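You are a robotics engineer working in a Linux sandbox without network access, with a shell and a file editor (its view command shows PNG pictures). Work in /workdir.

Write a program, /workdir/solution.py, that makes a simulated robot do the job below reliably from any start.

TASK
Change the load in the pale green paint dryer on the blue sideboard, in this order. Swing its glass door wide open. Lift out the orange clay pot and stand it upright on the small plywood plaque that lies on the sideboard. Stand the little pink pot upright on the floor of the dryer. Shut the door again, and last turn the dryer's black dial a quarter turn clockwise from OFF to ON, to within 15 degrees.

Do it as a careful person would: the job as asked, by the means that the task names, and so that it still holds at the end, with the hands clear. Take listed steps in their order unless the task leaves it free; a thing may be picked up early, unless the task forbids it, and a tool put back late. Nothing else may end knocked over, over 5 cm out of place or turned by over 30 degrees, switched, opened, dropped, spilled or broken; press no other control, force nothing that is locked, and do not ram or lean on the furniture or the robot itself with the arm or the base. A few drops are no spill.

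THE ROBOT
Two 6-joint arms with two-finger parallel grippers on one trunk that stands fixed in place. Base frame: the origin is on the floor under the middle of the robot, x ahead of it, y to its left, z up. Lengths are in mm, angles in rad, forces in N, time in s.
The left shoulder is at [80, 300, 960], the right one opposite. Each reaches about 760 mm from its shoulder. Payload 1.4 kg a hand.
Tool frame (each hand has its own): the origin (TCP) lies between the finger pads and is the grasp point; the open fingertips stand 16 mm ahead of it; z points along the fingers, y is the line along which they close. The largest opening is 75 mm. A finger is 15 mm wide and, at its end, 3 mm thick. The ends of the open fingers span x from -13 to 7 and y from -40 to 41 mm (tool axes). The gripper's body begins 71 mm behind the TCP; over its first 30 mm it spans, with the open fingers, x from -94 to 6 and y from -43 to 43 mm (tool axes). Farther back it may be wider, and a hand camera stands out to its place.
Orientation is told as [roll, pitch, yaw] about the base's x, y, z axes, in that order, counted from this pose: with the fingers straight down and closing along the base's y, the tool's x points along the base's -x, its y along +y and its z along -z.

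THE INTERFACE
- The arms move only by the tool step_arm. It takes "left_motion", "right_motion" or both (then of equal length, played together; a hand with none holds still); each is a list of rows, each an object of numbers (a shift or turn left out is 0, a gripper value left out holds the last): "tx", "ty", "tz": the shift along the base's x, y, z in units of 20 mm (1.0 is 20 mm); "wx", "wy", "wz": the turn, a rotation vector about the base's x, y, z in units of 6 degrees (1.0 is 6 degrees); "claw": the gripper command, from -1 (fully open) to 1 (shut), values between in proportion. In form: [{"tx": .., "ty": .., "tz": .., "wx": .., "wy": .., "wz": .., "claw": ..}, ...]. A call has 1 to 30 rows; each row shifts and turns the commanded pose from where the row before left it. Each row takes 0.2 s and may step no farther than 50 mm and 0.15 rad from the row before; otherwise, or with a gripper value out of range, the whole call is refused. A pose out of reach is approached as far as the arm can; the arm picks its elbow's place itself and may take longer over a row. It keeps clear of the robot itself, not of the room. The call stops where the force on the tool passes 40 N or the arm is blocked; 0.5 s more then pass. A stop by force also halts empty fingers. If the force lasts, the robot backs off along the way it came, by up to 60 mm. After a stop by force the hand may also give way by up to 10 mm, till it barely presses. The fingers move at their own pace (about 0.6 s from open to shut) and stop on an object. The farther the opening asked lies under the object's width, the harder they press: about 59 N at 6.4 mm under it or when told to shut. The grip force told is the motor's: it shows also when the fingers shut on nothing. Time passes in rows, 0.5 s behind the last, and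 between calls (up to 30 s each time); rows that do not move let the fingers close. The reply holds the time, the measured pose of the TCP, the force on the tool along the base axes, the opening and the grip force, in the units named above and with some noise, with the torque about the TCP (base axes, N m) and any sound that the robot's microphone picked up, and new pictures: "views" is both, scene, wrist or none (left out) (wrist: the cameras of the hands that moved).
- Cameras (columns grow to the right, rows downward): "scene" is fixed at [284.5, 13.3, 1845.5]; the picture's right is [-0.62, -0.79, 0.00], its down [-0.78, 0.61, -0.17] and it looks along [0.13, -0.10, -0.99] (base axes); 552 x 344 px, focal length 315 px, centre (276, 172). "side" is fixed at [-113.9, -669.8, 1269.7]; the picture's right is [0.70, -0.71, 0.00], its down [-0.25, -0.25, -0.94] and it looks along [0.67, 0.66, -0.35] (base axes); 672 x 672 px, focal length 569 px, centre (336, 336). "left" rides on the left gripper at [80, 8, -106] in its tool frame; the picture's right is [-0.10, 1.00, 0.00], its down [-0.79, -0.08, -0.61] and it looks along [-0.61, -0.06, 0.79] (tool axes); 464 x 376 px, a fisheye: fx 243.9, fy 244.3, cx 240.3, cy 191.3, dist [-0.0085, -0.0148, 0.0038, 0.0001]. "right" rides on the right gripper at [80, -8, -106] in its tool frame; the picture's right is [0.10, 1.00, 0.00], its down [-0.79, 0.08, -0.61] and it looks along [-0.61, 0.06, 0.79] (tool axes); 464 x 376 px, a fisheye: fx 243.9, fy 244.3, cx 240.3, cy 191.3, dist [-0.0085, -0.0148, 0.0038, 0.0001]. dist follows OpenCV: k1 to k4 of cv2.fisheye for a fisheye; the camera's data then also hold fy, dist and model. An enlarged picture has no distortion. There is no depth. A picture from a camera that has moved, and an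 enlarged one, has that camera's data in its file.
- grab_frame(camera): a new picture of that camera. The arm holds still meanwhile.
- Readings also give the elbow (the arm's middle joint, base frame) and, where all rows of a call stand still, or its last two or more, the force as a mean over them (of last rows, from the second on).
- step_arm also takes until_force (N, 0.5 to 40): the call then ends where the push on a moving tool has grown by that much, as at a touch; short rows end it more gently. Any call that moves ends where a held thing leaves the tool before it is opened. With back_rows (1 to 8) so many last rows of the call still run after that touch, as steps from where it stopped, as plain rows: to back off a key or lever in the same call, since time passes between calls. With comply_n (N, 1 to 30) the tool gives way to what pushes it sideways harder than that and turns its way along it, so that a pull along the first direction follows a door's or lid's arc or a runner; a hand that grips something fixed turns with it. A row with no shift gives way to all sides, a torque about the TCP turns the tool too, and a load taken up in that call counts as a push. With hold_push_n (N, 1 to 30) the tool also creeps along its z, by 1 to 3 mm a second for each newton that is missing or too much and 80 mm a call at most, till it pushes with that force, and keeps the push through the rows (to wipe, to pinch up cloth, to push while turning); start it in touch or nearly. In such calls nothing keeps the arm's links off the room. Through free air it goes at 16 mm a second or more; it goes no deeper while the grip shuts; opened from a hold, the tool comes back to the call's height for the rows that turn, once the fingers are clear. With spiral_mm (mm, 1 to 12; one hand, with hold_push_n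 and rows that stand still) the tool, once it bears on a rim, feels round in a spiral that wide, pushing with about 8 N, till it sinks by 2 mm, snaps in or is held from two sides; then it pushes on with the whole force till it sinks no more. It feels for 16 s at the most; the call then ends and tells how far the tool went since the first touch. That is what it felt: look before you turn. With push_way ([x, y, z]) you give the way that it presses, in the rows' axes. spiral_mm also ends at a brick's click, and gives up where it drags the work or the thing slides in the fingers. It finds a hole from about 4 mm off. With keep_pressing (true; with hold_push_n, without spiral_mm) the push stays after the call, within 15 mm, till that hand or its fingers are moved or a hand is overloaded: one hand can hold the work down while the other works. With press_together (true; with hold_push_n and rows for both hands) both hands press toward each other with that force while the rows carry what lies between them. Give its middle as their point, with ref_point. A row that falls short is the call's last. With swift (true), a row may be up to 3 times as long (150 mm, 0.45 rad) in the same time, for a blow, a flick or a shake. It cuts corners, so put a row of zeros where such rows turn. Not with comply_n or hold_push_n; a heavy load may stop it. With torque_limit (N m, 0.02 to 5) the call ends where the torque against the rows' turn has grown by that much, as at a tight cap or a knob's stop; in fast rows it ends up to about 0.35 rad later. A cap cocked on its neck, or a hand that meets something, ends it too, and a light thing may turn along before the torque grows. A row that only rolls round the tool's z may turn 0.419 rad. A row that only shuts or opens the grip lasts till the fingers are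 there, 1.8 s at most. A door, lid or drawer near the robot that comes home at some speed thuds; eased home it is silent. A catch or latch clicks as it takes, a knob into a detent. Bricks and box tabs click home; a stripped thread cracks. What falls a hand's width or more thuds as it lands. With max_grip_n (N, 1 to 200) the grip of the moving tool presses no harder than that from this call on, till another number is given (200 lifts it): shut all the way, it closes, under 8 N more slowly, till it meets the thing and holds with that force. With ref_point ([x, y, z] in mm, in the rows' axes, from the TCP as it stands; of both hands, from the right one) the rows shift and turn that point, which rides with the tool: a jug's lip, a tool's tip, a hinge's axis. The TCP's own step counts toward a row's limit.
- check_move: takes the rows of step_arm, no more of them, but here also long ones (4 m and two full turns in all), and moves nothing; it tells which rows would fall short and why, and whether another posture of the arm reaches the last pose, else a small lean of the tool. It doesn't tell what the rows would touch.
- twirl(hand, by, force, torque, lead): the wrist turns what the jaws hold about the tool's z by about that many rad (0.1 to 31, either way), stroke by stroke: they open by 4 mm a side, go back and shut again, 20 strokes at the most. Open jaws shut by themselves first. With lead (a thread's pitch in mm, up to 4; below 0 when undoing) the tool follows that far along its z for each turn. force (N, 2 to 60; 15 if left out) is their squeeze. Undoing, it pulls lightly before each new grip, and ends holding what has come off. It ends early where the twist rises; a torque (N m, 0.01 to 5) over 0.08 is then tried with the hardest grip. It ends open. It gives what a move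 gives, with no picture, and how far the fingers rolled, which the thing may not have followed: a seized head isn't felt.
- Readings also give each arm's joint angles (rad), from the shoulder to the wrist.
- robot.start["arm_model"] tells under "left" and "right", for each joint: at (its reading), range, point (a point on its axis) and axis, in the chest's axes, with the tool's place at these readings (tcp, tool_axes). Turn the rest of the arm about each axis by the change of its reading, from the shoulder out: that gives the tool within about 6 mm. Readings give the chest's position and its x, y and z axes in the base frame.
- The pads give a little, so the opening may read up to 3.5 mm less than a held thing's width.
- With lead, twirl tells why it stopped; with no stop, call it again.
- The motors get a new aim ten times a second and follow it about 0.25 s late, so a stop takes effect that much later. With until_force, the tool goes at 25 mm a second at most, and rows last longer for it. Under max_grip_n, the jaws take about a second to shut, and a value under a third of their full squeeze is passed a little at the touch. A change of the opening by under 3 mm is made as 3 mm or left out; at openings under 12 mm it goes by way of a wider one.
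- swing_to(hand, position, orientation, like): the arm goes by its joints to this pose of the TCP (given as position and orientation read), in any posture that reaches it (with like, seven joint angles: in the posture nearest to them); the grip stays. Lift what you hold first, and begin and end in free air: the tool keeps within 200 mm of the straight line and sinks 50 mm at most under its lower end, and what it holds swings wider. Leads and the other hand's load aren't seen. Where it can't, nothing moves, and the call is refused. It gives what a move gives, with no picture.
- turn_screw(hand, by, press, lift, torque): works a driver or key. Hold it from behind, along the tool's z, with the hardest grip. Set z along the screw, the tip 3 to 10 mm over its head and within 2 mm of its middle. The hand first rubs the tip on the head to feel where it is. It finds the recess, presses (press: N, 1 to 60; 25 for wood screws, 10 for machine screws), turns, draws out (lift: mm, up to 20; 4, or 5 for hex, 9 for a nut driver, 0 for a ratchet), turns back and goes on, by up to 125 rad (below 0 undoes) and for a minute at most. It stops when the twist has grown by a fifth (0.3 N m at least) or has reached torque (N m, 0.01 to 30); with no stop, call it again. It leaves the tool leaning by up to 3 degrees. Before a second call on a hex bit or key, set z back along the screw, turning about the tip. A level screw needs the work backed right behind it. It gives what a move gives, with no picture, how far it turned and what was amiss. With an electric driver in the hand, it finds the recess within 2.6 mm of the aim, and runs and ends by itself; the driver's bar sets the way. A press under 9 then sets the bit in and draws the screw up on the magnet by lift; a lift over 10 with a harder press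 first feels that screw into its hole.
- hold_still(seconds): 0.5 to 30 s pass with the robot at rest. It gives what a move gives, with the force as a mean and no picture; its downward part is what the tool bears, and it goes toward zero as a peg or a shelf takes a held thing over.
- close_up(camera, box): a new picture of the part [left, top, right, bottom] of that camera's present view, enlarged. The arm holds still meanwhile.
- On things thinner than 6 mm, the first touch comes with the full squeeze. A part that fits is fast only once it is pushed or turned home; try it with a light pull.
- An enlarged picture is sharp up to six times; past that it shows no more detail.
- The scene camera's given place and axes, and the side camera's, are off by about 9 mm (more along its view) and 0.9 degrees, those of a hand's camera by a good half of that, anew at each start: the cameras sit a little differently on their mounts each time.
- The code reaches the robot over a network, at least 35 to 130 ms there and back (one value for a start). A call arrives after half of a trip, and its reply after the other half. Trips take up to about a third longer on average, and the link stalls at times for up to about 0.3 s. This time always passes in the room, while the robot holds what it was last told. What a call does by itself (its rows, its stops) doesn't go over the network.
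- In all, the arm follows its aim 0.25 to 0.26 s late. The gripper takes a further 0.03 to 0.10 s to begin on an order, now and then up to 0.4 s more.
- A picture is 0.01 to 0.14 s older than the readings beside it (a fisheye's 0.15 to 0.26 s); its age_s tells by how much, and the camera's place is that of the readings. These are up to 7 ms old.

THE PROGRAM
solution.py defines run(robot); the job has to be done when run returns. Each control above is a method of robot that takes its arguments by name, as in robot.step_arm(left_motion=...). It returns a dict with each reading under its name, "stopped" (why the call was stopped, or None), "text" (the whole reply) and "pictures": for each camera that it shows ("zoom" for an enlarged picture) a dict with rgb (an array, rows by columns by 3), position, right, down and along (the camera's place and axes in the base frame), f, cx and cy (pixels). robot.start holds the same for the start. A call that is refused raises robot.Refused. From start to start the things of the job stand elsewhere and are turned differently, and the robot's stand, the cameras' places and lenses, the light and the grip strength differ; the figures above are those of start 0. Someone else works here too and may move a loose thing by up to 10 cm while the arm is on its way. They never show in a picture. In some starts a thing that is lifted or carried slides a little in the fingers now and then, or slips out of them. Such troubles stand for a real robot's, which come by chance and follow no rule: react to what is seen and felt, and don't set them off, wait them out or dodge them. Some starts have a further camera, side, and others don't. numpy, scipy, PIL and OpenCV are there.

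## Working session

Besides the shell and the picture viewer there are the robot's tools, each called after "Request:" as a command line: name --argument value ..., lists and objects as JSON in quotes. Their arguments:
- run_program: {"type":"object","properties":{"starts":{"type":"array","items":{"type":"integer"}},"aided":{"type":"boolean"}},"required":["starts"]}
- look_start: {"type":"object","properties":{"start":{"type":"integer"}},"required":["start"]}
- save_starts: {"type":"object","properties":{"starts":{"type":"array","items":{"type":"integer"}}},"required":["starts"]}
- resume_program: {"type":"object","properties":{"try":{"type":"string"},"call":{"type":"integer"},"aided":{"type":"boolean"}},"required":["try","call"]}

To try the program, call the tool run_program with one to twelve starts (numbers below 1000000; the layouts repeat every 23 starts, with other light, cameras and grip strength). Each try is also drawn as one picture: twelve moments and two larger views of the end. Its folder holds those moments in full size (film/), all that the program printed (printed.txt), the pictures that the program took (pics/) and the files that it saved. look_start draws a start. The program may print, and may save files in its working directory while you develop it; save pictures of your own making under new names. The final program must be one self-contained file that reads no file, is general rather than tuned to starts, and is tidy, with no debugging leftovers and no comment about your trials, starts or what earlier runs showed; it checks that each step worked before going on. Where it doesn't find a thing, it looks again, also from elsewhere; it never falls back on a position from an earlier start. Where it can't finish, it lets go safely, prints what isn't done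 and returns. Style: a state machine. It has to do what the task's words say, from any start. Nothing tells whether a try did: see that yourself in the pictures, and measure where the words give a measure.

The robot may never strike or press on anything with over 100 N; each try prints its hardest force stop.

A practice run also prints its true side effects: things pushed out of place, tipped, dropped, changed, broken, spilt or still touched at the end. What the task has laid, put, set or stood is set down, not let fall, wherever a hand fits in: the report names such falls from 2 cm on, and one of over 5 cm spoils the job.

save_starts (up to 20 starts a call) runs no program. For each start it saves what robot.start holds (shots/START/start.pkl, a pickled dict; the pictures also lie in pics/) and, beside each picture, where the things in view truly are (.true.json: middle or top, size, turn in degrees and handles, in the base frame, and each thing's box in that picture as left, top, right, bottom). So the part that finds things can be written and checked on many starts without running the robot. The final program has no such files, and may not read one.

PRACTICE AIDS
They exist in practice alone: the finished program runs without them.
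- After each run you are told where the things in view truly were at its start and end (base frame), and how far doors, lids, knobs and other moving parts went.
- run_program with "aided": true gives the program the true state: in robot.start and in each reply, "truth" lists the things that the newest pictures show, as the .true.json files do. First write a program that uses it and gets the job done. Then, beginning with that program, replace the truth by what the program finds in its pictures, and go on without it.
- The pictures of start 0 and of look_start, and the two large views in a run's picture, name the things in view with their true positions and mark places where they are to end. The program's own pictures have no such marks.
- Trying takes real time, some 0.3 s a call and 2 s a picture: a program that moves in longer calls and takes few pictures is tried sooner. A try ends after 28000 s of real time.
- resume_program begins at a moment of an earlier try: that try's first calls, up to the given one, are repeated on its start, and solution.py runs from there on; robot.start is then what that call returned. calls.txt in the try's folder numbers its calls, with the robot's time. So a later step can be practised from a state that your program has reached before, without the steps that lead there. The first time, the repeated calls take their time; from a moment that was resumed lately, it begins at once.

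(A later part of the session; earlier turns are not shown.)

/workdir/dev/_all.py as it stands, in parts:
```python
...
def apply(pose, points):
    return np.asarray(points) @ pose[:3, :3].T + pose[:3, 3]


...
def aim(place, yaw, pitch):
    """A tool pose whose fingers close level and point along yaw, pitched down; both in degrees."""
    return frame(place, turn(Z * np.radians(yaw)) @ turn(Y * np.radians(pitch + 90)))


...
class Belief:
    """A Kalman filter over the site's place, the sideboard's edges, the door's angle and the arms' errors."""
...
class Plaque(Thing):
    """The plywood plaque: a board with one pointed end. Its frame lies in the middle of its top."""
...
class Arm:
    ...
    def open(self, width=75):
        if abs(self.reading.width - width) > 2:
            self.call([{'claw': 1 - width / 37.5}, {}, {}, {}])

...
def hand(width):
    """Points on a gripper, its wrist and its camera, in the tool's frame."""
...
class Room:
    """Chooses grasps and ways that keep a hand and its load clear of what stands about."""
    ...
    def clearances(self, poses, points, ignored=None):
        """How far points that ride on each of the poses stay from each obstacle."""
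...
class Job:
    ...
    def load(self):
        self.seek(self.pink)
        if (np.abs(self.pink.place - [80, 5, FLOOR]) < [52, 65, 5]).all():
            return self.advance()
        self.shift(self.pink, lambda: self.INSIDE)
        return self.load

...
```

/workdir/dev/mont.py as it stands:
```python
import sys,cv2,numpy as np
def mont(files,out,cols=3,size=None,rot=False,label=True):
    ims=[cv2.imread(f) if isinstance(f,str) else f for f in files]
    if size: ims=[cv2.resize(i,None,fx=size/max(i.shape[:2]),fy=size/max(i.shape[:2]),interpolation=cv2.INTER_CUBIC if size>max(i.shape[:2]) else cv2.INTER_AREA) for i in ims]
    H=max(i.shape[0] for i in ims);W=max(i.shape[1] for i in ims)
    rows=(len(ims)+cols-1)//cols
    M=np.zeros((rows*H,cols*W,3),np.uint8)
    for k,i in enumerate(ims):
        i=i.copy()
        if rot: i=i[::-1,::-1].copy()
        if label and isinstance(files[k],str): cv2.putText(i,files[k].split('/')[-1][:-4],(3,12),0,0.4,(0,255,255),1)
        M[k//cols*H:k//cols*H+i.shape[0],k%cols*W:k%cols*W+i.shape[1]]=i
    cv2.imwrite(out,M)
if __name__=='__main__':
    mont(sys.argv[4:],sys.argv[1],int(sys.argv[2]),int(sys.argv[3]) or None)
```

```bash
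cd /workdir; cat src/c_site.py
```

```text
# ---------------------------------------------------------------- the dryer and the sideboard

def swung(angle):
    """The door's pose when it is open by so many degrees."""
    return about(HINGE, -Z * np.radians(angle))


def outline(box, eye, colour, rounding):
    """The samples of the silhouette of a box with rounded edges."""
    edges = []
    for along in range(3):
        i, j = (along + 1) % 3, (along + 2) % 3
        for a, b in np.ndindex(2, 2):
            inward, start, span = np.zeros(3), box[0].copy(), np.eye(3)[along] * np.ptp(box[:, along])
            inward[[i, j]] = 1 - 2 * a, 1 - 2 * b
            start[[i, j]] = box[a, i], box[b, j]
            faces = (eye - start) * inward < 0
            if faces[i] != faces[j]:
                across = np.cross(span, eye - start)
                start += rounding * (inward - across * np.sign(across @ inward) / np.linalg.norm(across))
                edges.append(edge(start, start + span, inward, colour))
    return np.vstack(edges)


def rectangle(box, x, colours, inward):
    """The samples of a box's right, left, lower and upper edge in a plane across x."""
    (_, right, low), (_, left, high) = box
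    ends = [((right, low), (right, high), Y), ((left, low), (left, high), -Y),
            ((right, low), (left, low), Z), ((right, high), (left, high), -Z)]
    return [edge([x, *start], [x, *end], inward * way, colour) for (start, end, way), colour in zip(ends, colours)]


def body_edges(eye, shut):
    box = outline(BODY, eye, GREEN, ROUNDING)
    edges = rectangle(DISPLAY, 0, [GREEN, GREEN, BRIGHT, BRIGHT], -1)
    if shut:
        edges.append(box[(box[:, 0] > 5) | (box[:, 2] > DOOR[1, 2] + 5) | (box[:, 1] < DOOR[0, 1] - 5)])
    else:
        back = np.vstack(rectangle(CAVITY, CAVITY[1, 0], [GREEN + .4 * BRIGHT] * 4, -1))
        mouth = eye + (back[:, :3] - eye) * eye[0] / (eye[0] - CAVITY[1, 0])
        through = ((mouth > CAVITY[0] + 2) & (mouth < CAVITY[1] - 2))[:, 1:].all(1)
        edges += [box, back[through], *rectangle(CAVITY, 0, [BRIGHT] * 4, -1)[::3]]
    for angle in np.arange(0, 2 * np.pi, np.pi / 8):
        out = np.array([0, np.cos(angle), np.sin(angle)])
        place = DIAL + DIAL_RADIUS * out
        if (eye - place) @ out > 0 and out[2] > -.3:
            edges.append(np.r_[place, np.cross(X, out), out, BRIGHT])
    return np.vstack(edges)


def door_edges(eye, shut):
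    """The samples of the door's frame and of its handle, for an eye in the door's frame."""
    near, far = DOOR[:, 0] if eye[0] < DOOR[0, 0] else DOOR[::-1, 0]
    colours = [CREAM if shut else UNTINTED] * 4
    edges = []
    for front, back in zip(rectangle(PANE, near, colours, -1), rectangle(PANE, far, colours, -1)):
        edges.append(front if (front[0, :3] - eye) @ front[0, 6:9] < 0 else back)
    if shut:
        edges += [front for front in rectangle(DOOR, near, colours, 1) if (front[0, :3] - eye) @ front[0, 6:9] < 0]
    frame_edges = np.vstack(edges)
    edges = [frame_edges[~behind(eye, frame_edges[:, :3], HANDLE)]]
    if eye[0] < DOOR[0, 0]:
        middle, radius = BAR.mean(0) * [1, 1, 0], np.ptp(BAR[:, 0]) / 2
        out = np.cross(Z, eye - middle) / np.linalg.norm((eye - middle)[:2])
        edges += [edge(*(middle + way * radius + np.outer(BAR[:, 2], Z)), way, BRIGHT, 5) for way in (out, -out)]
    return np.vstack(edges)


class Belief:
    """A Kalman filter over the site's place, the sideboard's edges, the door's angle and the arms' errors."""
    SITE, FRONT, BACK, END, SKEW, ANGLE = slice(0, 4), 4, 5, 6, 7, 8
    OFFSETS = {'left': slice(9, 15), 'right': slice(21, 27)}
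    MOUNT = {'left': slice(15, 21), 'right': slice(27, 33)}

    def __init__(self, start):
        self.chains = {side: Chain(start, side) for side in self.OFFSETS}
        self.joints = {side: Reading(start, side).joints for side in self.OFFSETS}
        arm = [.035] * 6 + [3, 3, 7] + [.009] * 3
        spread = np.array([300, 300, 200, .2, 40, 80, 80, .004, .3] + arm + arm)
        self.state, self.cover = np.zeros(len(spread)), np.diag(spread ** 2)
        self.state[[self.FRONT, self.BACK, self.END]] = -100, 350, 200
        self.steps = np.array([.1, .1, .1, 1e-4, .1, .1, .1, 1e-4, .02] + 2 * ([1e-4] * 6 + [.1] * 3 + [1e-4] * 3))

    def site(self, state=None):
        x = (self.state if state is None else state)[self.SITE]
        return frame(x[:3], turn(Z * x[3]))

    def sideboard(self, state=None):
        """The frame, within the site frame, along whose axes the sideboard's edges run."""
        return frame(axes=turn(Z * (self.state if state is None else state)[self.SKEW]))

    def tool(self, side, reading, state=None):
        """The tool's true pose in the site frame."""
        state, chain = self.state if state is None else state, self.chains[side]
        error = chain.forward(reading.joints + state[self.OFFSETS[side]]) @ inverse(chain.forward(reading.joints))
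        return inverse(self.site(state)) @ error @ reading.pose

    def mount(self, picture, state=None):
        error = (self.state if state is None else state)[self.MOUNT[picture.side]]
        return picture.mount @ frame(error[:3], turn(error[3:]))

    def camera(self, picture, state=None):
        return self.tool(picture.side, picture.reading, state) @ self.mount(picture, state)

    def update(self, miss, noise, start=None):
        """Take in a measurement, given as what a state misses it by; tells the largest miss that is left."""
        state = self.state if start is None else start
        for _ in range(4):
            jacobian = slopes(miss, state, self.steps)
            gain = self.cover @ jacobian.T @ np.linalg.inv(jacobian @ self.cover @ jacobian.T + noise ** 2 * np.eye(len(jacobian)))
            state = self.state - gain @ (miss(state) + jacobian @ (self.state - state))
        if np.abs(miss(state)).max() > 4 * noise:
            return False
        self.state, self.cover = state, self.cover - gain @ jacobian @ self.cover
        return True

    def loosen(self, index, spread):
        self.cover[index, index] += np.diag(np.square(spread)) if np.ndim(spread) else spread ** 2

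    def allow_slide(self, distance):
        """Allow for the dryer's having slid on the sideboard by about so many mm."""
        for forward, backward, scale in ((0, [self.FRONT, self.BACK], 1), (1, self.END, 1), (3, self.SKEW, .004)):
            way = np.zeros(len(self.state))
            way[forward], way[backward] = 1, -1
            self.cover += np.outer(way, way) * (distance * scale) ** 2

    def calibrate(self, picture):
        """Find how the camera sits on its hand from where it sees the fingertips."""
        found = picture.fingertips()
        return found is not None and self.update(
            lambda x: (picture.project(apply(inverse(self.mount(picture, x)), found[0])) - found[1]).ravel(), .4)

    def spot(self, picture):
        """Find the dryer roughly, by the extent of the largest green patch."""
        picture.hide_gripper(self.mount(picture))
        patches = blobs(ndimage.binary_dilation(ndimage.binary_opening(picture.greenish()), iterations=6), 2500)
        if not patches:
            return False
        ways = np.array([[np.cos(a), np.sin(a)] for a in np.arange(0, 2 * np.pi, np.pi / 4)])
        extent = (patches[0] @ ways.T).max(0) - [6, 4] * 4
        corners = np.array([[BODY[i, 0], BODY[j, 1], BODY[k, 2]] for i, j, k in np.ndindex(2, 2, 2)])
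        distance = picture.focal[1] * np.ptp(BODY[:, 2]) / (extent[2] + extent[6]) + BODY[1, 0] / 2
        start = self.state.copy()
        start[:3] = apply(picture.reading.pose @ picture.mount, distance * picture.rays(patches[0].mean(0))) - BODY.mean(0)
        if not self.state[:3].any():
            self.state = start
        return self.update(lambda x: (picture.project(apply(inverse(self.camera(picture, x)), corners)) @ ways.T).max(0) - extent, 6, start)

    def parts(self, state):
        shifts = X * state[self.FRONT], X * state[self.BACK], Y * state[self.END]
        return [np.eye(4), swung(state[self.ANGLE]), *(self.sideboard(state) @ frame(shift) for shift in shifts)]

    def visible(self, eye, state, sideboard):
        front, back, end, angle = state[[self.FRONT, self.BACK, self.END, self.ANGLE]]
        poses = self.parts(state)
        to_door = inverse(poses[1])
        parts = [body_edges(eye, angle < 25), door_edges(apply(to_door, eye), angle < 25),
                 np.vstack([edge([0, end, z], [0, -700, z], Z, BRIGHT, 15) for z in (0, -SLAB)]),
                 edge([0, end, 0], [0, -700, 0], -X, BLUE, 15), edge([front, 0, 0], [back, 0, 0], -Y, BLUE, 15)]
        for k in (0, 2, 3, 4):
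            points = apply(poses[k], parts[k][:, :3])
            hidden = np.any([behind(apply(to_door, eye), apply(to_door, points), box) for box in (HANDLE, DOOR + [[-2], [2]])], 0)
            if k:
                hidden |= behind(eye, points, BODY + [[-10], [10]]) | (not sideboard)
            parts[k] = parts[k][~hidden]
        return parts

    def observe(self, picture, bodies=(), sideboard=True, least=30):
        """Correct the filter by the edges in a picture; tells how many samples matched, or 0 if too few did."""
        side = picture.side
        travel = np.abs(picture.reading.joints - self.joints[side])
        self.joints[side] = picture.reading.joints
        self.loosen(self.OFFSETS[side], np.full(6, .002 + .008 * min(1, travel.max())))
        self.allow_slide(.4)
        picture.hide_gripper(self.mount(picture))
        picture = picture.without(bodies, inverse(self.camera(picture)), 5)

        def poses(state):
            view = inverse(self.camera(picture, state))
            return [view @ pose for pose in self.parts(state)]
        matcher = Matcher(picture, poses, lambda state: self.visible(self.camera(picture, state)[:3, 3], state, sideboard), self.steps)
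        fit = matcher.fit(self.state, self.cover, 1.5)
        if fit.found.sum() < max(least, .55 * fit.seen.sum()):
            return 0
        self.state, self.cover = fit.state, (fit.cover + fit.cover.T) / 2
        return fit.found.sum()

    def acquire(self, picture):
        """Find the dryer in a hand's first picture; tells whether that worked."""
        before = self.state, self.cover.copy()
        first = not self.state[:3].any()
        if self.spot(picture) and (not first or self.observe(picture, sideboard=False)) and self.observe(picture):
            return True
        self.state, self.cover = before
        return False

    def rediscover(self, picture, angles, bodies=()):
        """Find a dryer that has slid, with its door near one of the angles; tells whether that worked."""
        trials = []
        for angle, slide in product(angles, (6, 18)):
            trial = copy.deepcopy(self)
            trial.expect_door(angle, 3)
            trial.allow_slide(slide)
            trials.append((trial.observe(picture, bodies, least=80), trial))
        matches, best = max(trials, key=lambda trial: trial[0])
        if matches:
            self.state, self.cover, self.joints = best.state, best.cover, best.joints
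        return matches > 0

    @property
    def door(self):
        return self.state[self.ANGLE]

    def expect_door(self, angle, spread):
        self.state[self.ANGLE] = angle
        self.cover[self.ANGLE] = self.cover[:, self.ANGLE] = 0
        self.loosen(self.ANGLE, spread)

    def dial(self, picture):
        """How many degrees clockwise the dial's white mark stands from OFF, or None."""
        angles = np.arange(-60, 151)
        ways = np.c_[np.zeros(len(angles)), -np.sin(np.radians(angles)), np.cos(np.radians(angles))]
        points = DIAL + X * KNOB[0, 0] + ways[:, None] * np.arange(8, 13.1, .5)[:, None]
        pixels = picture.project(apply(inverse(self.camera(picture)), points))
        shine = ndimage.gaussian_filter1d(sample(picture.rgb.mean(2), pixels).mean(1), 3)
        mark = shine[30:-30] / (np.maximum(shine[:-60], shine[60:]) + 3)
        return angles[30 + mark.argmax()] if mark.max() > 1.4 else None
```

```bash
cd /workdir; cat src/d_things.py; cat src/z_dev.py; cat dev/deep.py; cat dev/t25.py; ls runs | tail -20; ls dev
```

```text
# ---------------------------------------------------------------- the loose things

def convincing(fit, share):
    return fit.seen.mean() > .35 and fit.found.sum() > share * fit.seen.sum()


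class Thing:
    """A loose thing on level ground, and what is known of its place."""
    place = cover = None
    yaw, known = 0, False

    def lay(self, place, cover=4 * np.eye(3)):
        self.place, self.cover, self.known = place, cover, True

    def faces(self, eye, places):
        """Which of the places an eye looks down on steeply enough to make the thing out."""
        return (eye - places)[..., 2] > self.least_slope * apart(eye, places)

    def tinted(self, picture, view, places):
        """At which of the places the thing's colour shows."""
        columns, rows = picture.project(apply(view, places + self.probes()[0].mean(0))).T
        mask = ndimage.binary_dilation(picture.tinted(*self.tint) & (picture.free > 0), iterations=2)
        return ndimage.map_coordinates(mask, [rows, columns], order=0)

    def scan(self, picture, view, poses):
        """The poses at which the thing's colour best fills its shape and stays out of its surroundings."""
        if not poses:
            return []
        poses, (inside, outside) = np.array(poses), self.probes()
        views = view @ poses
        pixels = picture.project(np.vstack([inside, outside]) @ views[:, :3, :3].transpose(0, 2, 1) + views[:, None, :3, 3])
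        hits, seen = sample(picture.tinted(*self.tint) * np.float32(picture.free), pixels), sample(picture.free, pixels)
        k, best = len(inside), []
        score = hits[:, :k].sum(1) / (.8 * seen[:, :k].sum(1) + .2 * k) - hits[:, k:].sum(1) / (seen[:, k:].sum(1) + 1)
        while score.max() > .3 and len(best) < 3:
            best.append(poses[score.argmax()])
            score[apart(poses[:, :3, 3], best[-1][:3, 3]) < 50] = 0
        return best

    def fit(self, picture, view, pose, spread):
        """Fit the thing's edges, from a pose that is off by about so much; the fit's state is the new pose."""
        def posed(state):
            return pose @ frame(state[:3], turn(state[3:]))

        def edges(state):
            return self.edges(inverse(view @ posed(state))[:3, 3])
        rows = edges(np.zeros(6))
        picture = picture.likened(picture.project(apply(view @ pose, rows[:, :3] + 7 * rows[:, 6:9])), self.tint, self.colour)
        matcher = Matcher(picture, lambda state: [view @ posed(state)], lambda state: [edges(state)], [.1] * 3 + [1e-3] * 3, self.inset)
        fit = matcher.fit(np.zeros(6), np.diag(np.square(spread)), 1.)
        return fit._replace(state=posed(fit.state))

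    def find(self, picture, view, places):
        """Look for the thing where it was and on the places, and take in what shows; tells whether it does."""
        eye = inverse(view)[:3, 3]
        places = places[self.faces(eye, places) & self.tinted(picture, view, places)]
        fits = [self.fit(picture, view, pose, self.spread) for pose in self.guesses(picture, view, places)]
        scored = [(fit.found.sum(), fit) for fit in fits if convincing(fit, .65) and fit.found.mean() > .45]
        if self.place is not None and self.faces(eye, self.place):
            fit = self.fit(picture, view, upright(self.place, self.yaw), np.multiply(self.spread, .45))
            scored += [(fit.found.sum() + 6, fit)] if convincing(fit, .6) else []
        if scored:
            fit = max(scored, key=lambda option: option[0])[1]
            self.merge(fit.state, eye, fit.found.mean())
        return bool(scored)

    def merge(self, pose, eye, share):
        """Weigh a sighting, whose range is the less sure the farther and the less of it shows, against the known place."""
        place, self.yaw = pose[:3, 3], heading(pose)
        ray = (place - eye) * [1, 1, 0]
        cover = (np.outer(ray, ray) / (140 * share ** 2) ** 2 + np.eye(3)) / share ** 2
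        if self.known:
            prior, miss = self.cover + 6 * np.eye(3), place - self.place
            weight = np.linalg.inv(prior + cover)
            if miss @ weight @ miss < 12:
                place, cover = self.place + prior @ weight @ miss, prior - prior @ weight @ prior
        self.lay(place, cover)


class Pot(Thing):
    """A flower pot: a cone under a straight rim band. Its frame stands in the middle of its foot."""
    spread, inset, least_slope = (8, 8, 1.1, .01, .01, .01), .72, -.1

    def __init__(self, name, sizes, tint, colour):
        self.name, self.tint, self.colour = name, tint, colour
        self.foot, self.neck, self.radius, self.band, self.height = sizes
        self.opening = min(75, 2 * self.radius + 14)

    def hull(self):
        ring = np.array([[np.cos(a), np.sin(a), 0] for a in np.arange(0, 2 * np.pi, np.pi / 8)])
        return np.vstack([ring * self.foot, ring * (self.foot + self.neck) / 2 + Z * self.band / 2,
                          ring * self.radius + Z * self.band, ring * self.radius + Z * self.height])

    def grip(self, pitch, rise, roll):
        """The pot's pose in the frame of a tool whose fingers end at this share of its height."""
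        dip = 16 * np.sin(np.radians(pitch)) + 7 * np.cos(np.radians(pitch))
        return inverse(aim(Z * (dip + rise * self.height), 0, pitch) @ upright([0, 0, 0], roll))

    def probes(self):
        """Points that show inside and outside the pot when it is seen along x."""
        levels = [(self.foot, .1), ((self.foot + self.neck) / 2, .4), (self.radius, .87)]
        inside = [[0, k * (radius - 3), z * self.height] for radius, z in levels for k in (-1, -.5, 0, .5, 1)]
        outside = [[0, k * (radius + 6), z * self.height] for radius, z in levels for k in (-1, 1)]
        return (np.array(inside + [[3 - self.foot, 0, 2], [0, 0, self.height - 3]]),
                np.array(outside + [[-self.foot - 4, 0, -4], [self.radius, 0, self.height + 12]]))

    def edges(self, eye):
        """The samples of the silhouette, for an eye in the pot's frame."""
        bearing, distance = np.arctan2(eye[1], eye[0]), max(np.hypot(*eye[:2]), 2 * self.radius)

        def out(angle):
            return np.array([np.cos(bearing + angle), np.sin(bearing + angle), 0])
        rows = []
        for sign in (-1, 1):
            way = out(sign * np.arccos(min(.95, (self.foot + (self.neck - self.foot) * eye[2] / self.band) / distance)))
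            top = max(4, .9 * self.band - self.radius * .45 * max(0, eye[2] - self.band) / distance)
            rows.append(edge(way * self.foot, way * np.interp(top, [0, self.band], [self.foot, self.neck]) + Z * top, -way, BRIGHT, 3))
            way = out(sign * np.arccos(self.radius / distance))
            rows.append(edge(way * self.radius + Z * self.band, way * self.radius + Z * self.height, -way, BRIGHT, 3))
        for angle in np.linspace(-1.05, 1.05, 13):
            for radius, z, far, inward in ((self.foot, 0, eye[2] < 0, Z), (self.radius, self.height, eye[2] > self.height, -Z)):
                way = out(angle + np.pi * far)
                rows.append(np.r_[way * radius + Z * z, np.cross(Z, way), inward, BRIGHT])
        return np.vstack(rows)

    def guesses(self, picture, view, places):
        rays = places - inverse(view)[:3, 3]
        return self.scan(picture, view, [frame(place, turn(Z * np.arctan2(y, x))) for place, (x, y, _) in zip(places, rays)])

    def in_hand(self, picture, mount, held):
        """The pot's pose in the tool's frame, found near the one it had; None where it doesn't show there."""
        fit = self.fit(picture, inverse(mount), held, (4, 1.5, 5, .03, .08, .01))
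        return fit.state if convincing(fit, .7) else None


class Plaque(Thing):
    """The plywood plaque: a board with one pointed end. Its frame lies in the middle of its top."""
    name, tint, colour, radius, height = 'plaque', (46, 20, .14, .62), (.7, .3, -.8), 48, 6
    spread, inset, least_slope = (8, 8, 1.5, .003, .003, .2), .2, .18
    CORNERS = np.array([[-43, -30, 0], [37, -30, 0], [49, 0, 0], [37, 30, 0], [-43, 30, 0]], float)

    def probes(self):
        rim = np.vstack([np.linspace(a, b, 3, endpoint=False) for a, b in zip(self.CORNERS, np.roll(self.CORNERS, -1, 0))])
        return np.vstack([rim * .85, rim[::3] * .4]), rim * 1.35 - Z * 4

    def edges(self, eye):
        rows = []
        for start, end in zip(self.CORNERS, np.roll(self.CORNERS, -1, 0)):
            inward = np.cross(Z, end - start) / np.linalg.norm(end - start)
            drop = Z * self.height * ((eye - start) @ inward < 0)
            rows.append(edge(start - drop, end - drop, inward, BRIGHT, 5))
        return np.vstack(rows)

    def guesses(self, picture, view, places):
        poses = [upright(place, yaw) for place in places[::len(places) // 800 + 1] for yaw in range(0, 360, 15)]
        return [pose @ upright([0, 0, 0], flip) for pose in self.scan(picture, view, poses) for flip in (0, 180)]


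def clay_pot():
    return Pot('orange pot', (18.6, 29, 33, 42, 56.4), (24, 13, .58, 1), (.9, -1.1, -.1))


def pink_pot():
    return Pot('pink pot', (13.6, 21.2, 23.9, 30, 40.4), (345, 24, .22, .72), (1, -1.4, .4))




# ---- development only
import pickle, time
np.set_printoptions(precision=1, suppress=True, linewidth=190)
class Rec:
    def __init__(s, robot):
        s.r = robot; s.start = robot.start; s.Refused = robot.Refused; s.log = [('start', {}, robot.start, '')]; s.notes = []; s.T = {}; s.O = None; s.looks = []; s.last = robot.start
        s.take(robot.start)
        if s.T: s.O = np.array(s.T['dryer dial']['pivot']) + [0, 130, -80]
    def take(s, r): s.T.update({t['name']: t for t in r.get('truth', [])})
    def true(s, name):
        t = s.T.get({'orange pot': 'spare clay pot', 'pink pot': 'painted mini pot', 'plaque': 'spare plaque'}[name])
        if not t: return None
        p = np.r_[np.array(t['centre'][:2]) - s.O[:2], t['foot_top_z'][name == 'plaque'] - 800]
        if name == 'plaque': y = np.radians(t['yaw']); p -= [3 * np.cos(y), 3 * np.sin(y), 0]
        return p
    def note(s, *a, show=False):
        t = ' '.join(str(x) for x in a); s.notes.append(f"[{len(s.log) - 1} {s.last['time_s']:.0f}s] {t}")
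        if show: print(s.notes[-1])
    def __getattr__(s, name):
        def f(**k):
            r = getattr(s.r, name)(**k); s.log.append((name, k, dict(r), '')); s.last = r; s.take(r)
            snd = [l for l in r['text'].split('\n') if any(w in l.lower() for w in ('sound', 'heard', 'stopped', 'reach', 'short'))]
            if snd: s.note('#', snd, show='click' not in str(snd))
            return r
        return f
def run(robot):
    rec = Rec(robot); job = Job(rec)
    def wrap(cls, name, before=None, after=None):
        f = getattr(cls, name)
        def g(self, *a, **k):
            if before: before(self, *a, **k)
            r = f(self, *a, **k)
            if after: after(self, r, *a, **k)
            return r
        setattr(cls, name, g)
    fits = []
    wrap(Matcher, 'fit', after=lambda m, r, *a, **k: fits.append(r))
    for n in ('survey', 'open_door', 'unload', 'load', 'shut_door', 'switch_on', 'recover', 'withdraw'): wrap(Job, n, lambda j, n=n: rec.note('==', n))
    last = {}
    def looked(j, p, arm, **k):
        for th in (j.clay, j.pink, j.plaque):
            t = rec.true(th.name)
            if t is None: continue
            if th in last and apart(t, last[th]) > 4 and not (last.get('held') is th or arm.pot is th): rec.note('MOVED', th.name, last[th], t, 'hand', arm.pose[:3, 3], show=True)
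            last[th] = t
        last['held'] = arm.pot
        f = fits[-1]; rec.looks.append(dict(k=len(rec.log) - 1, side=arm.side, C=j.belief.camera(p), M=j.belief.mount(p), tool=arm.pose, state=j.belief.state.copy(), cover=j.belief.cover.copy(), bodies=j.bodies(), fit=tuple(f), T=dict(rec.T), O=rec.O, held=arm.held if arm.pot else None))
        rec.note('look', arm.side, f.found.sum(), f.seen.sum(), arm.pose[:3, 3], 'w', arm.reading.width, 'F', arm.reading.force, 'door %.1f' % j.belief.door, rec.T.get('dryer door', {}).get('now'))
    wrap(Job, 'look', after=looked)
    def sighted(j, r, thing, p):
        t = rec.true(thing.name); e = None if t is None or not r else thing.place - t
        rec.note('   sight', thing.name, thing.place if r else None, 'true', t, 'err', e, show=e is not None and np.abs(e).max() > 7)
    wrap(Job, 'sight', after=sighted)
    wrap(Job, 'take', lambda j, arm, pot, p: rec.note('take', arm.side, pot.name, pot.place, f'{p.cost:.0f}/y{heading(p.pose):.0f}/p{np.degrees(np.arcsin(-p.held[2,2])):.0f}/h{inverse(p.held)[2,3]:.0f}/r{np.degrees(np.arcsin(p.held[1,2])):.0f}/a{p.approach[1][1]}/s{-inverse(p.held)[0,3]:.0f}', show=True))
    def inspected(j, p, arm):
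        P = arm.pose @ arm.held; t = rec.true(arm.pot.name)
        if last.get('origin') is arm.origin and (np.linalg.norm(gap(last['h'], arm.held)[:3]) > 4 or t is not None and np.linalg.norm(t - P[:3, 3]) > 6): rec.note('SLID', arm.pot.name, gap(last['h'], arm.held) * [1, 1, 1, 57, 57, 57], 'err', t is not None and P[:3, 3] - t, show=True)
        last['origin'], last['h'] = arm.origin, arm.held
        rec.note('   held', arm.held[:3, 3], 'at', P[:3, 3], 'lean', np.degrees(P[:2, 2]), 'true', t, rec.T.get('spare clay pot' if arm.pot is j.clay else 'painted mini pot', {}).get('tilt'))
    wrap(Job, 'inspect', after=inspected)
    wrap(Job, 'let_go', lambda j, arm: rec.note('let_go', (arm.pose @ arm.held)[:3, 3], arm.reading.force))
    wrap(Belief, 'rediscover', after=lambda b, r, *a: r and rec.note('REDISCOVERED', b.state[:9], show=True))
    wrap(Job, 'peek', lambda j, arm: rec.note('peek'))
    wrap(Belief, 'dial', after=lambda b, r, p: rec.note('dial', r, rec.T.get('dryer dial', {}).get('now')))
    wrap(Arm, 'close', after=lambda a, r, f: rec.note('close', r))
    wrap(Arm, 'learn', lambda a: rec.note('      miss', gap(a.reading.pose, a.chain.forward(a.goal))[:3]))
    wrap(Trouble, '__init__', lambda t, why: rec.note('TROUBLE', why))
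    if 'harness' in globals(): harness(job, rec)
    try: job.run()
    finally:
        print('calls', len(rec.log), 'time', rec.last['time_s'])
        pickle.dump(rec.log, open('log.pkl', 'wb')); pickle.dump(rec.looks, open('looks.pkl', 'wb')); open('notes.txt', 'w').write('\n'.join(rec.notes) + '\n')

def harness(j, rec):
    """Development only: put the clay pot somewhere deep in the dryer before the job goes on."""
    rng = np.random.default_rng(int(abs(rec.start['left_position'][0] * 1000 + rec.start['right_position'][1] * 77 + rec.start['left_contact_force'][0] * 1234)))
    real = j.unload
    def unload():
        j.unload = real
        pot = j.clay; j.seek(pot)
        for _ in range(40):
            goal = np.array([rng.uniform(30, 135), rng.uniform(-55, 65), 20.])
            if not 50 < apart(goal, [50, 0, 0]) < 100: continue
            here = pot.place; pot.place = goal
            plans = [(j.room.fetch(a, pot), a) for a in j.arms.values()]; pot.place = here
            g, arm = min(plans, key=lambda plan: plan[0].cost if plan[0] else np.inf)
            if g: break
        g0 = g._replace(pose=frame(pot.place, g.pose[:3, :3]))
        if j.take(arm, pot, g0):
            P = g.pose @ inverse(g.held)
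            arm.follow(through([arm.pose, backed(P, 15), P], 4)); arm.open(g.opening); pot.lay(goal)
            j.leave(arm, pot, Room.DEEP)
        rec.note('HARNESS', goal, rec.true(pot.name), show=True)
        pot.lay(np.array([50, 0, 20.]))
        return real
    j.unload = unload
    j.load = lambda: None
from lib import *
d=sys.argv[1]; a,b=int(sys.argv[2]),int(sys.argv[3])
log=pickle.load(open(d+'/log.pkl','rb')); looks={l['k']:l for l in pickle.load(open(d+'/looks.pkl','rb'))}
B=Belief(log[0][2])
def ang(P): return np.array([np.degrees(np.arctan2(P[1,2],P[0,2])), np.degrees(np.arcsin(-P[2,2])), np.degrees(np.arcsin(P[2,1]))])
for k,(name,kw,r,_) in enumerate(log):
    if k in looks: B.state=looks[k]['state']
    if a<=k<=b:
        side='left' if 'left_motion' in kw else 'right'; R=Reading(r,side); P=B.tool(side,R); T={t['name']:t for t in r.get('truth',[])}
        print(k,side[0],len(kw[side+'_motion']),'LOOK' if k in looks else '    ',P[:3,3],ang(P),'w',R.width,'F',R.force,'elb %.2f'%R.joints[2],'site',B.state[:3],'%.1f'%np.degrees(B.state[3]),T.get('dryer door',{}).get('pivot',''),T.get('spare clay pot',{}).get('centre',''), (looks[k]['fit'][3].sum(),looks[k]['fit'][2].sum()) if k in looks else '')
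018_start0
018_start1
018_start2
018_start3
018_start5
018_start6
019_start0
019_start1
019_start2
019_start4
019_start5
019_start6
020_start10
020_start13
020_start2
020_start3
020_start6
020_start7
020_start8
020_start9
_all.py
a.png
allr.pkl
allr2.pkl
b.png
ba.py
ba2.py
clay.png
clay_known.png
clay_moved.png
clay_new.png
collect6.py
data.py
deep.py
fit.py
gather.py
geo.py
h0.png
h1.png
h2.png
h3.png
h4.png
kin.py
lay.py
lib.py
looks.pkl
m0.png
m1.png
mk.sh
mont.py
moved.png
o1.txt
o2.txt
par.pkl
pink.png
pink_known.png
pink_moved.png
pink_new.png
plaque.png
plaque_known.png
plaque_moved.png
plaque_new.png
probe.py
rep.py
src_v1
src_v2
src_v3
t1.py
t10.py
t11.py
t12.py
t13.py
t14.py
t15.py
t16.py
t17.py
t18.py
t19.py
t2.py
t20.py
t21.py
t22.py
t23.py
t24.py
t25.py
t26.py
t27.py
t3.py
t4.py
t5.py
t6.py
t7.py
t8.py
t9.py
v1.py
v2.py
v3.py
v4.py
v5.py
x1.py
x2.py
```

```bash
cd /workdir; cat dev/lib.py; for s in 9 13; do echo == $s; grep -n "" runs/020_start$s/printed.txt | head -30; ls runs/020_start$s; done
```

```text
import glob,pickle,sys,time,json
src=''.join(open(f).read() for f in sorted(glob.glob('/workdir/src/[a-y]_*.py')))
if open('/workdir/dev/_all.py').read()!=src: open('/workdir/dev/_all.py','w').write(src)
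from _all import *
from mont import mont
np.set_printoptions(precision=1,suppress=True,linewidth=190)
def draw(pic,fits=None,s=1.5,text=''):
    im=pic.rgb[...,::-1].copy(); im[pic.free==0]=im[pic.free==0]*.7+[60,20,20]
    im=cv2.resize(im.clip(0,255).astype(np.uint8),None,fx=s,fy=s,interpolation=cv2.INTER_CUBIC)
    for f in fits or [pic.fit]:
        for u,v,i in zip(f.pixels,f.seen,f.found):
            if v: cv2.circle(im,tuple(((u*s-.5)*16).astype(int)),16,(0,255,0) if i else (0,0,255),-1,cv2.LINE_AA,4)
    im=im[::-1,::-1].copy(); cv2.putText(im,text,(3,14),0,.5,(0,255,255),1); return im
== 9
1:[24 58s] take right orange pot [47.4  0.1 20.4] 263/y34/p24/h36/r0/a0/s14
2:[31 76s] REDISCOVERED [ 603.4   90.2  800.2   -0.  -114.9  341.9  191.6   -0.   102.8]
3:[31 76s] MOVED orange pot [50.  0. 20.] [62.  6. 20.] hand [-20.9 -46.8  56.7]
4:[31 76s]    sight orange pot [52.8  1.4 19.4] true [62.  6. 20.] err [-9.2 -4.6 -0.6]
5:[31 76s] HARNESS [38.2 53.7 20. ] [62.  6. 20.]
6:[34 84s]    sight plaque [ -77.1 -461.1    7.1] true [ -61.2 -456.     6. ] err [-15.9  -5.2   1.1]
7:[34 84s] take left orange pot [50.  0. 20.] 247/y-3/p27/h28/r0/a4/s0
8:[37 97s]    sight orange pot [50.8  0.2 19.6] true [62.  6. 20.] err [-11.2  -5.8  -0.4]
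9:[39 100s]    sight orange pot [51.2  0.1 19.6] true [62.  6. 20.] err [-10.8  -5.9  -0.4]
10:[48 113s] SLID orange pot [ 1.2  0.3 -4.6 -0.  -1.8 -0. ] err [-11.1  -7.1   1.1]
11:[50 117s] SLID orange pot [ 0.3 -0.4 -1.4 -0.  -0.1 -0. ] err [-13.   -5.    0.8]
12:[52 119s] SLID orange pot [0.5 0.1 0.3 0.  1.2 0. ] err [-13.9  -6.    1.3]
13:[56 126s]    sight orange pot [-55.  -24.2  -0. ] true [-43. -18.   0.] err [-12.   -6.2  -0. ]
14:[56 126s] take right orange pot [-55.  -24.2  -0. ] 13/y33/p37/h29/r0/a4/s0
15:[59 142s]    sight orange pot [-56.1 -23.9  -0.2] true [-43. -18.   0.] err [-13.1  -5.9  -0.2]
16:[61 146s]    sight orange pot [-55.4 -24.2  -0.4] true [-43. -18.   0.] err [-12.4  -6.2  -0.4]
17:[69 160s] SLID orange pot [-0.2 -0.1  0.7 -0.   0.7  0. ] err [-12.5  -5.6   0.6]
18:[71 165s] SLID orange pot [ 0.1 -0.4  0.4 -0.   0.9  0. ] err [-12.8  -5.6   0.3]
19:[71 165s]    sight plaque [ -77. -461.    7.] true [ -61.2 -456.     6. ] err [-15.9  -5.    1. ]
20:[73 170s] SLID orange pot [-0.4  0.7 -0.1  0.  -0.8 -0. ] err [-12.9  -5.5   0.8]
21:[73 170s]    sight plaque [ -76.5 -461.3    7.4] true [ -61.2 -456.     6. ] err [-15.3  -5.3   1.4]
22:[75 173s] SLID orange pot [ 0.4 -0.6 -0.4  0.  -0.8 -0. ] err [-13.5  -6.7   2.2]
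23:[75 173s]    sight plaque [ -76.  -462.2    7.2] true [ -61.2 -456.     6. ] err [-14.8  -6.2   1.2]
24:[79 180s]    sight orange pot [ -79.7 -462.1    5.7] true [ -66. -456.    6.] err [-13.7  -6.1  -0.3]
25:[79 180s]    sight plaque [ -76.3 -462.1    7.2] true [ -61.2 -455.9    6. ] err [-15.1  -6.2   1.2]
26:Not done: stand the pink pot in the dryer, shut the door, turn the dial
27:calls 81 time 183.5
calls.txt
film
film.png
log.pkl
looks.pkl
notes.txt
pics
printed.txt
solution.py
== 13
1:[24 61s] take right orange pot [50.5 -0.2 20.1] 870/y33/p20/h43/r0/a0/s19
2:[35 84s] MOVED orange pot [52.  1. 20.] [80. 12. 20.] hand [ 15.4 -22.6  59.2]
3:[35 84s] HARNESS [53.2 62.3 20. ] [80. 12. 20.]
4:[35 84s] take left orange pot [50.  0. 20.] 249/y-2/p27/h28/r0/a4/s0
5:Trouble: there is no clear way for the right hand
6:[36 90s] take left orange pot [50.  0. 20.] 249/y-2/p27/h28/r0/a4/s0
7:Trouble: there is no clear way for the right hand
8:[36 90s] take left orange pot [50.  0. 20.] 249/y-2/p27/h28/r0/a4/s0
9:Trouble: there is no clear way for the right hand
10:[36 90s] take left orange pot [50.  0. 20.] 249/y-2/p27/h28/r0/a4/s0
11:Trouble: there is no clear way for the right hand
12:Not done: stand the orange pot on the plaque, stand the pink pot in the dryer, shut the door, turn the dial
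13:calls 37 time 89.6
calls.txt
film
film.png
log.pkl
looks.pkl
notes.txt
pics
printed.txt
solution.py
```

```bash
cd /workdir/dev; python t25.py ../runs/020_start9 24 32; python t25.py ../runs/020_start13 24 37; tail -n +1 ../runs/020_start13/calls.txt | sed -n 24,40p | cut -c1-200
```

```text
24 l 1 LOOK [-120.2    9.7  107.2] [-11.9  32.9  -0.2] w 74.7 F [ 0.2 -0.9  1.4] elb 2.18 site [592.2  82.2 799.1] -1.7 [584.0, 211.0, 900.0] [640.0, 100.0, 848.0] (np.int64(242), np.int64(291))
25 l 19      [-276.5  208.7  278.4] [ 1.8 35.5 -0.1] w 74.7 F [ 0.  -0.9 -2. ] elb 2.13 site [592.2  82.2 799.1] -1.7 [584.0, 211.0, 900.0] [640.0, 100.0, 848.0] 
26 r 20      [-85.5 -89.   84.5] [33.8 24.1 -0.1] w 75.0 F [-2.8 -3.1  1.5] elb 2.04 site [592.2  82.2 799.1] -1.7 [584.0, 211.0, 900.0] [640.0, 100.0, 848.0] 
27 r 4      [-84.7 -88.2  86.1] [33.8 23.9 -0.1] w 72.0 F [-3.3 -2.   1.6] elb 2.04 site [592.2  82.2 799.1] -1.7 [584.0, 211.0, 900.0] [640.0, 100.0, 848.0] 
28 r 1 LOOK [-81.3 -89.9  84.5] [33.3 24.1 -0.5] w 72.0 F [-3.  -2.   0.8] elb 2.04 site [592.3  82.1 800.3] -1.6 [584.0, 211.0, 900.0] [640.0, 100.0, 848.0] (np.int64(210), np.int64(257))
29 r 12      [ -8.9 -43.2  56.8] [32.4 24.2 -0.2] w 71.7 F [-13.9  -8.4   3.4] elb 1.59 site [592.3  82.1 800.3] -1.6 [594.0, 216.0, 900.0] [651.0, 106.0, 848.0] 
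30 r 2      [ -6.6 -41.9  56.7] [32.  24.2 -0.4] w 72.0 F [-12.9  -6.8   1.6] elb 1.57 site [592.3  82.1 800.3] -1.6 [596.0, 217.0, 900.0] [652.0, 106.0, 848.0] 
31 r 1 LOOK [-20.9 -46.8  56.7] [31.9 24.3 -0.4] w 72.0 F [-12.   -7.4   2.2] elb 1.57 site [603.4  90.2 800.2] -1.2 [596.0, 217.0, 900.0] [652.0, 106.0, 848.0] (np.int64(124), np.int64(165))
32 r 23      [-159.1 -444.7  129.9] [-6. 48.  0.] w 72.0 F [-0.8  0.6 -0.1] elb 2.18 site [603.4  90.2 800.2] -1.2 [596.0, 217.0, 900.0] [652.0, 106.0, 848.0] 
24 l 1 LOOK [-123.6   12.1  105.8] [-11.6  33.5   0.3] w 74.9 F [-0.1  0.3  1.3] elb 1.95 site [636.2  60.5 801.2] 1.0 [634.0, 161.0, 900.0] [690.0, 50.0, 848.0] (np.int64(234), np.int64(279))
25 l 21      [-313.6  243.6  281.6] [-1.  34.7 -0. ] w 74.9 F [ 1.1 -0.6 -2. ] elb 2.13 site [636.2  60.5 801.2] 1.0 [634.0, 161.0, 900.0] [690.0, 50.0, 848.0] 
26 r 20      [-88.4 -88.1  90.8] [32.8 20.1  0.3] w 74.9 F [-3.9 -2.   1.3] elb 1.97 site [636.2  60.5 801.2] 1.0 [634.0, 161.0, 900.0] [690.0, 50.0, 848.0] 
27 r 4      [-88.7 -87.6  90.7] [32.9 20.1  0.1] w 72.0 F [-4.4 -2.1  1. ] elb 1.97 site [636.2  60.5 801.2] 1.0 [634.0, 161.0, 900.0] [690.0, 50.0, 848.0] 
28 r 1 LOOK [-88.  -90.3  90.1] [32.2 20.3 -0.2] w 72.0 F [-3.9 -2.1  2.1] elb 1.97 site [636.6  60.6 801.5] 1.1 [634.0, 161.0, 900.0] [690.0, 50.0, 848.0] (np.int64(274), np.int64(317))
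29 r 12      [-14.  -40.6  62.8] [32.6 20.3 -0.1] w 71.7 F [-13.5  -5.6   2.9] elb 1.49 site [636.6  60.6 801.5] 1.1 [636.0, 162.0, 900.0] [692.0, 51.0, 848.0] 
30 r 1 LOOK [-16.2 -40.6  61.6] [32.8 20.6 -0.1] w 71.7 F [-12.9  -6.9   2.6] elb 1.49 site [637.   61.9 801.3] 1.2 [636.0, 162.0, 900.0] [692.0, 51.0, 848.0] (np.int64(106), np.int64(154))
31 r 5      [ 17.3 -27.6  61.6] [30.9 20.6 -0.4] w 72.0 F [-15.3  -6.9   1.5] elb 1.23 site [637.   61.9 801.3] 1.2 [659.0, 170.0, 900.0] [720.0, 62.0, 848.0] 
32 r 2      [ 18.3 -28.7  61.6] [30.8 20.5 -0.3] w 72.0 F [-10.7  -4.9   2.2] elb 1.23 site [637.   61.9 801.3] 1.2 [659.0, 171.0, 900.0] [720.0, 62.0, 848.0] 
33 r 2      [ 15.4 -24.   58.5] [33.  20.3 -0.2] w 72.0 F [-3.7 -2.1  2.5] elb 1.23 site [637.   61.9 801.3] 1.2 [659.0, 171.0, 900.0] [720.0, 62.0, 848.0] 
34 r 2      [ 15.2 -22.1  58.9] [32.7 20.7  0.3] w 71.7 F [-11.   -5.7  -1.6] elb 1.22 site [637.   61.9 801.3] 1.2 [659.0, 171.0, 900.0] [720.0, 62.0, 848.0] 
35 r 1 LOOK [ 15.4 -22.6  59.2] [32.7 20.7  0.3] w 72.0 F [-6.  -3.3 -1.6] elb 1.22 site [637.   61.9 801.3] 1.2 [659.0, 171.0, 900.0] [720.0, 62.0, 848.0] (np.int64(73), np.int64(122))
36 r 4      [ 15.  -21.9  59.4] [32.8 20.7  0.4] w 74.9 F [-4.4 -1.6 -2. ] elb 1.22 site [637.   61.9 801.3] 1.2 [659.0, 170.0, 900.0] [720.0, 62.0, 848.0] 
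24 60.6 s step_arm
25 67.0 s step_arm
26 71.8 s step_arm
27 73.2 s step_arm
28 74.1 s step_arm
29 77.4 s step_arm
30 78.2 s step_arm
31 80.2 s step_arm
32 81.2 s step_arm
33 82.3 s step_arm
34 83.4 s step_arm
35 84.2 s step_arm
36 89.6 s step_arm
```

```bash
cd /workdir/dev; cat > t30.py <<'E'
from lib import *
B=Belief(pickle.load(open('../runs/020_start13/log.pkl','rb'))[0][2]); B.state[B.ANGLE]=104
R=Room(B,[],Plaque())
names='board knob back right left floor ceil door handle'.split()
for P,w in ((aim([-16.2,-40.6,61.6],32.8,20.6),72),(aim([-20.9,-46.8,56.7],31.9,24.3),72)):
    pts=hand(w); print(dict(zip(names,R.clearances([P],pts)[0].round(1))))
    W=apply(P,pts)
    g=np.array([R.clearances([P],p[None])[0] for p in pts])
    for k in np.argsort(g.min(1))[:8]: print(pts[k],W[k],names[g[k].argmin()],g[k].min().round(1))
E
python t30.py; ls ../runs/020_start13/film ../runs/020_start13/pics
```

```text
{'board': np.float32(14.3), 'knob': np.float32(0.4), 'back': np.float32(152.7), 'right': np.float32(0.0), 'left': np.float32(101.4), 'floor': np.float32(29.4), 'ceil': np.float32(22.3), 'door': np.float32(108.1), 'handle': np.float32(197.6)}
[-47.2 -53.3 -31.3] [  2.  -92.3 116.8] right 0.0
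[-76.  -56.7 -42.7] [  3.4 -95.4 147.8] right 0.0
[-91. -60. -54.] [   0.7 -101.1  165.8] right 0.0
[-91. -60. -54.] [   0.7 -101.1  165.8] right 0.0
[ -6.1 -60.  -54. ] [ -24.4 -117.2   86.3] knob 0.4
[ -6.1 -60.  -54. ] [ -24.4 -117.2   86.3] knob 0.4
[-61.  -53.3 -31.3] [  6.1 -89.7 129.7] right 0.6
[  8.  -56.7 -42.7] [ -21.4 -111.4   69.1] knob 0.6
{'board': np.float32(23.1), 'knob': np.float32(0.0), 'back': np.float32(157.8), 'right': np.float32(0.0), 'left': np.float32(108.3), 'floor': np.float32(23.7), 'ceil': np.float32(25.3), 'door': np.float32(114.8), 'handle': np.float32(199.7)}
[-61.  -53.3 -31.3] [  4.4 -93.9 125.2] right 0.0
[-76.  -56.7 -42.7] [  2.6 -98.9 143.5] right 0.0
[-32.5 -50.  -20. ] [  1.4 -91.8  94.6] right 0.0
[ -6.  -56.7 -42.7] [ -21.9 -114.2   79.7] knob 0.0
[-32.5 -50.  -20. ] [  1.4 -91.8  94.6] right 0.0
[-91. -60. -54.] [   0.8 -104.   161.9] right 0.0
[-20.3 -60.  -54. ] [ -23.9 -119.3   97.4] knob 0.0
[-91. -60. -54.] [   0.8 -104.   161.9] right 0.0
../runs/020_start13/film:
00_0s.png
01_9s.png
02_24s.png
03_29s.png
04_35s.png
05_42s.png
06_57s.png
07_67s.png
08_73s.png
09_78s.png
10_90s.png
11_90s.png

../runs/020_start13/pics:
000_left.json
000_left.png
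000_right.json
000_right.png
000_scene.json
000_scene.png
000_side.json
000_side.png
002_left.json
002_left.png
005_right.json
005_right.png
009_right.json
009_right.png
014_left.json
014_left.png
016_left.json
016_left.png
027_left.json
027_left.png
032_left.json
032_left.png
038_right.json
038_right.png
040_right.json
040_right.png
047_right.json
047_right.png
```

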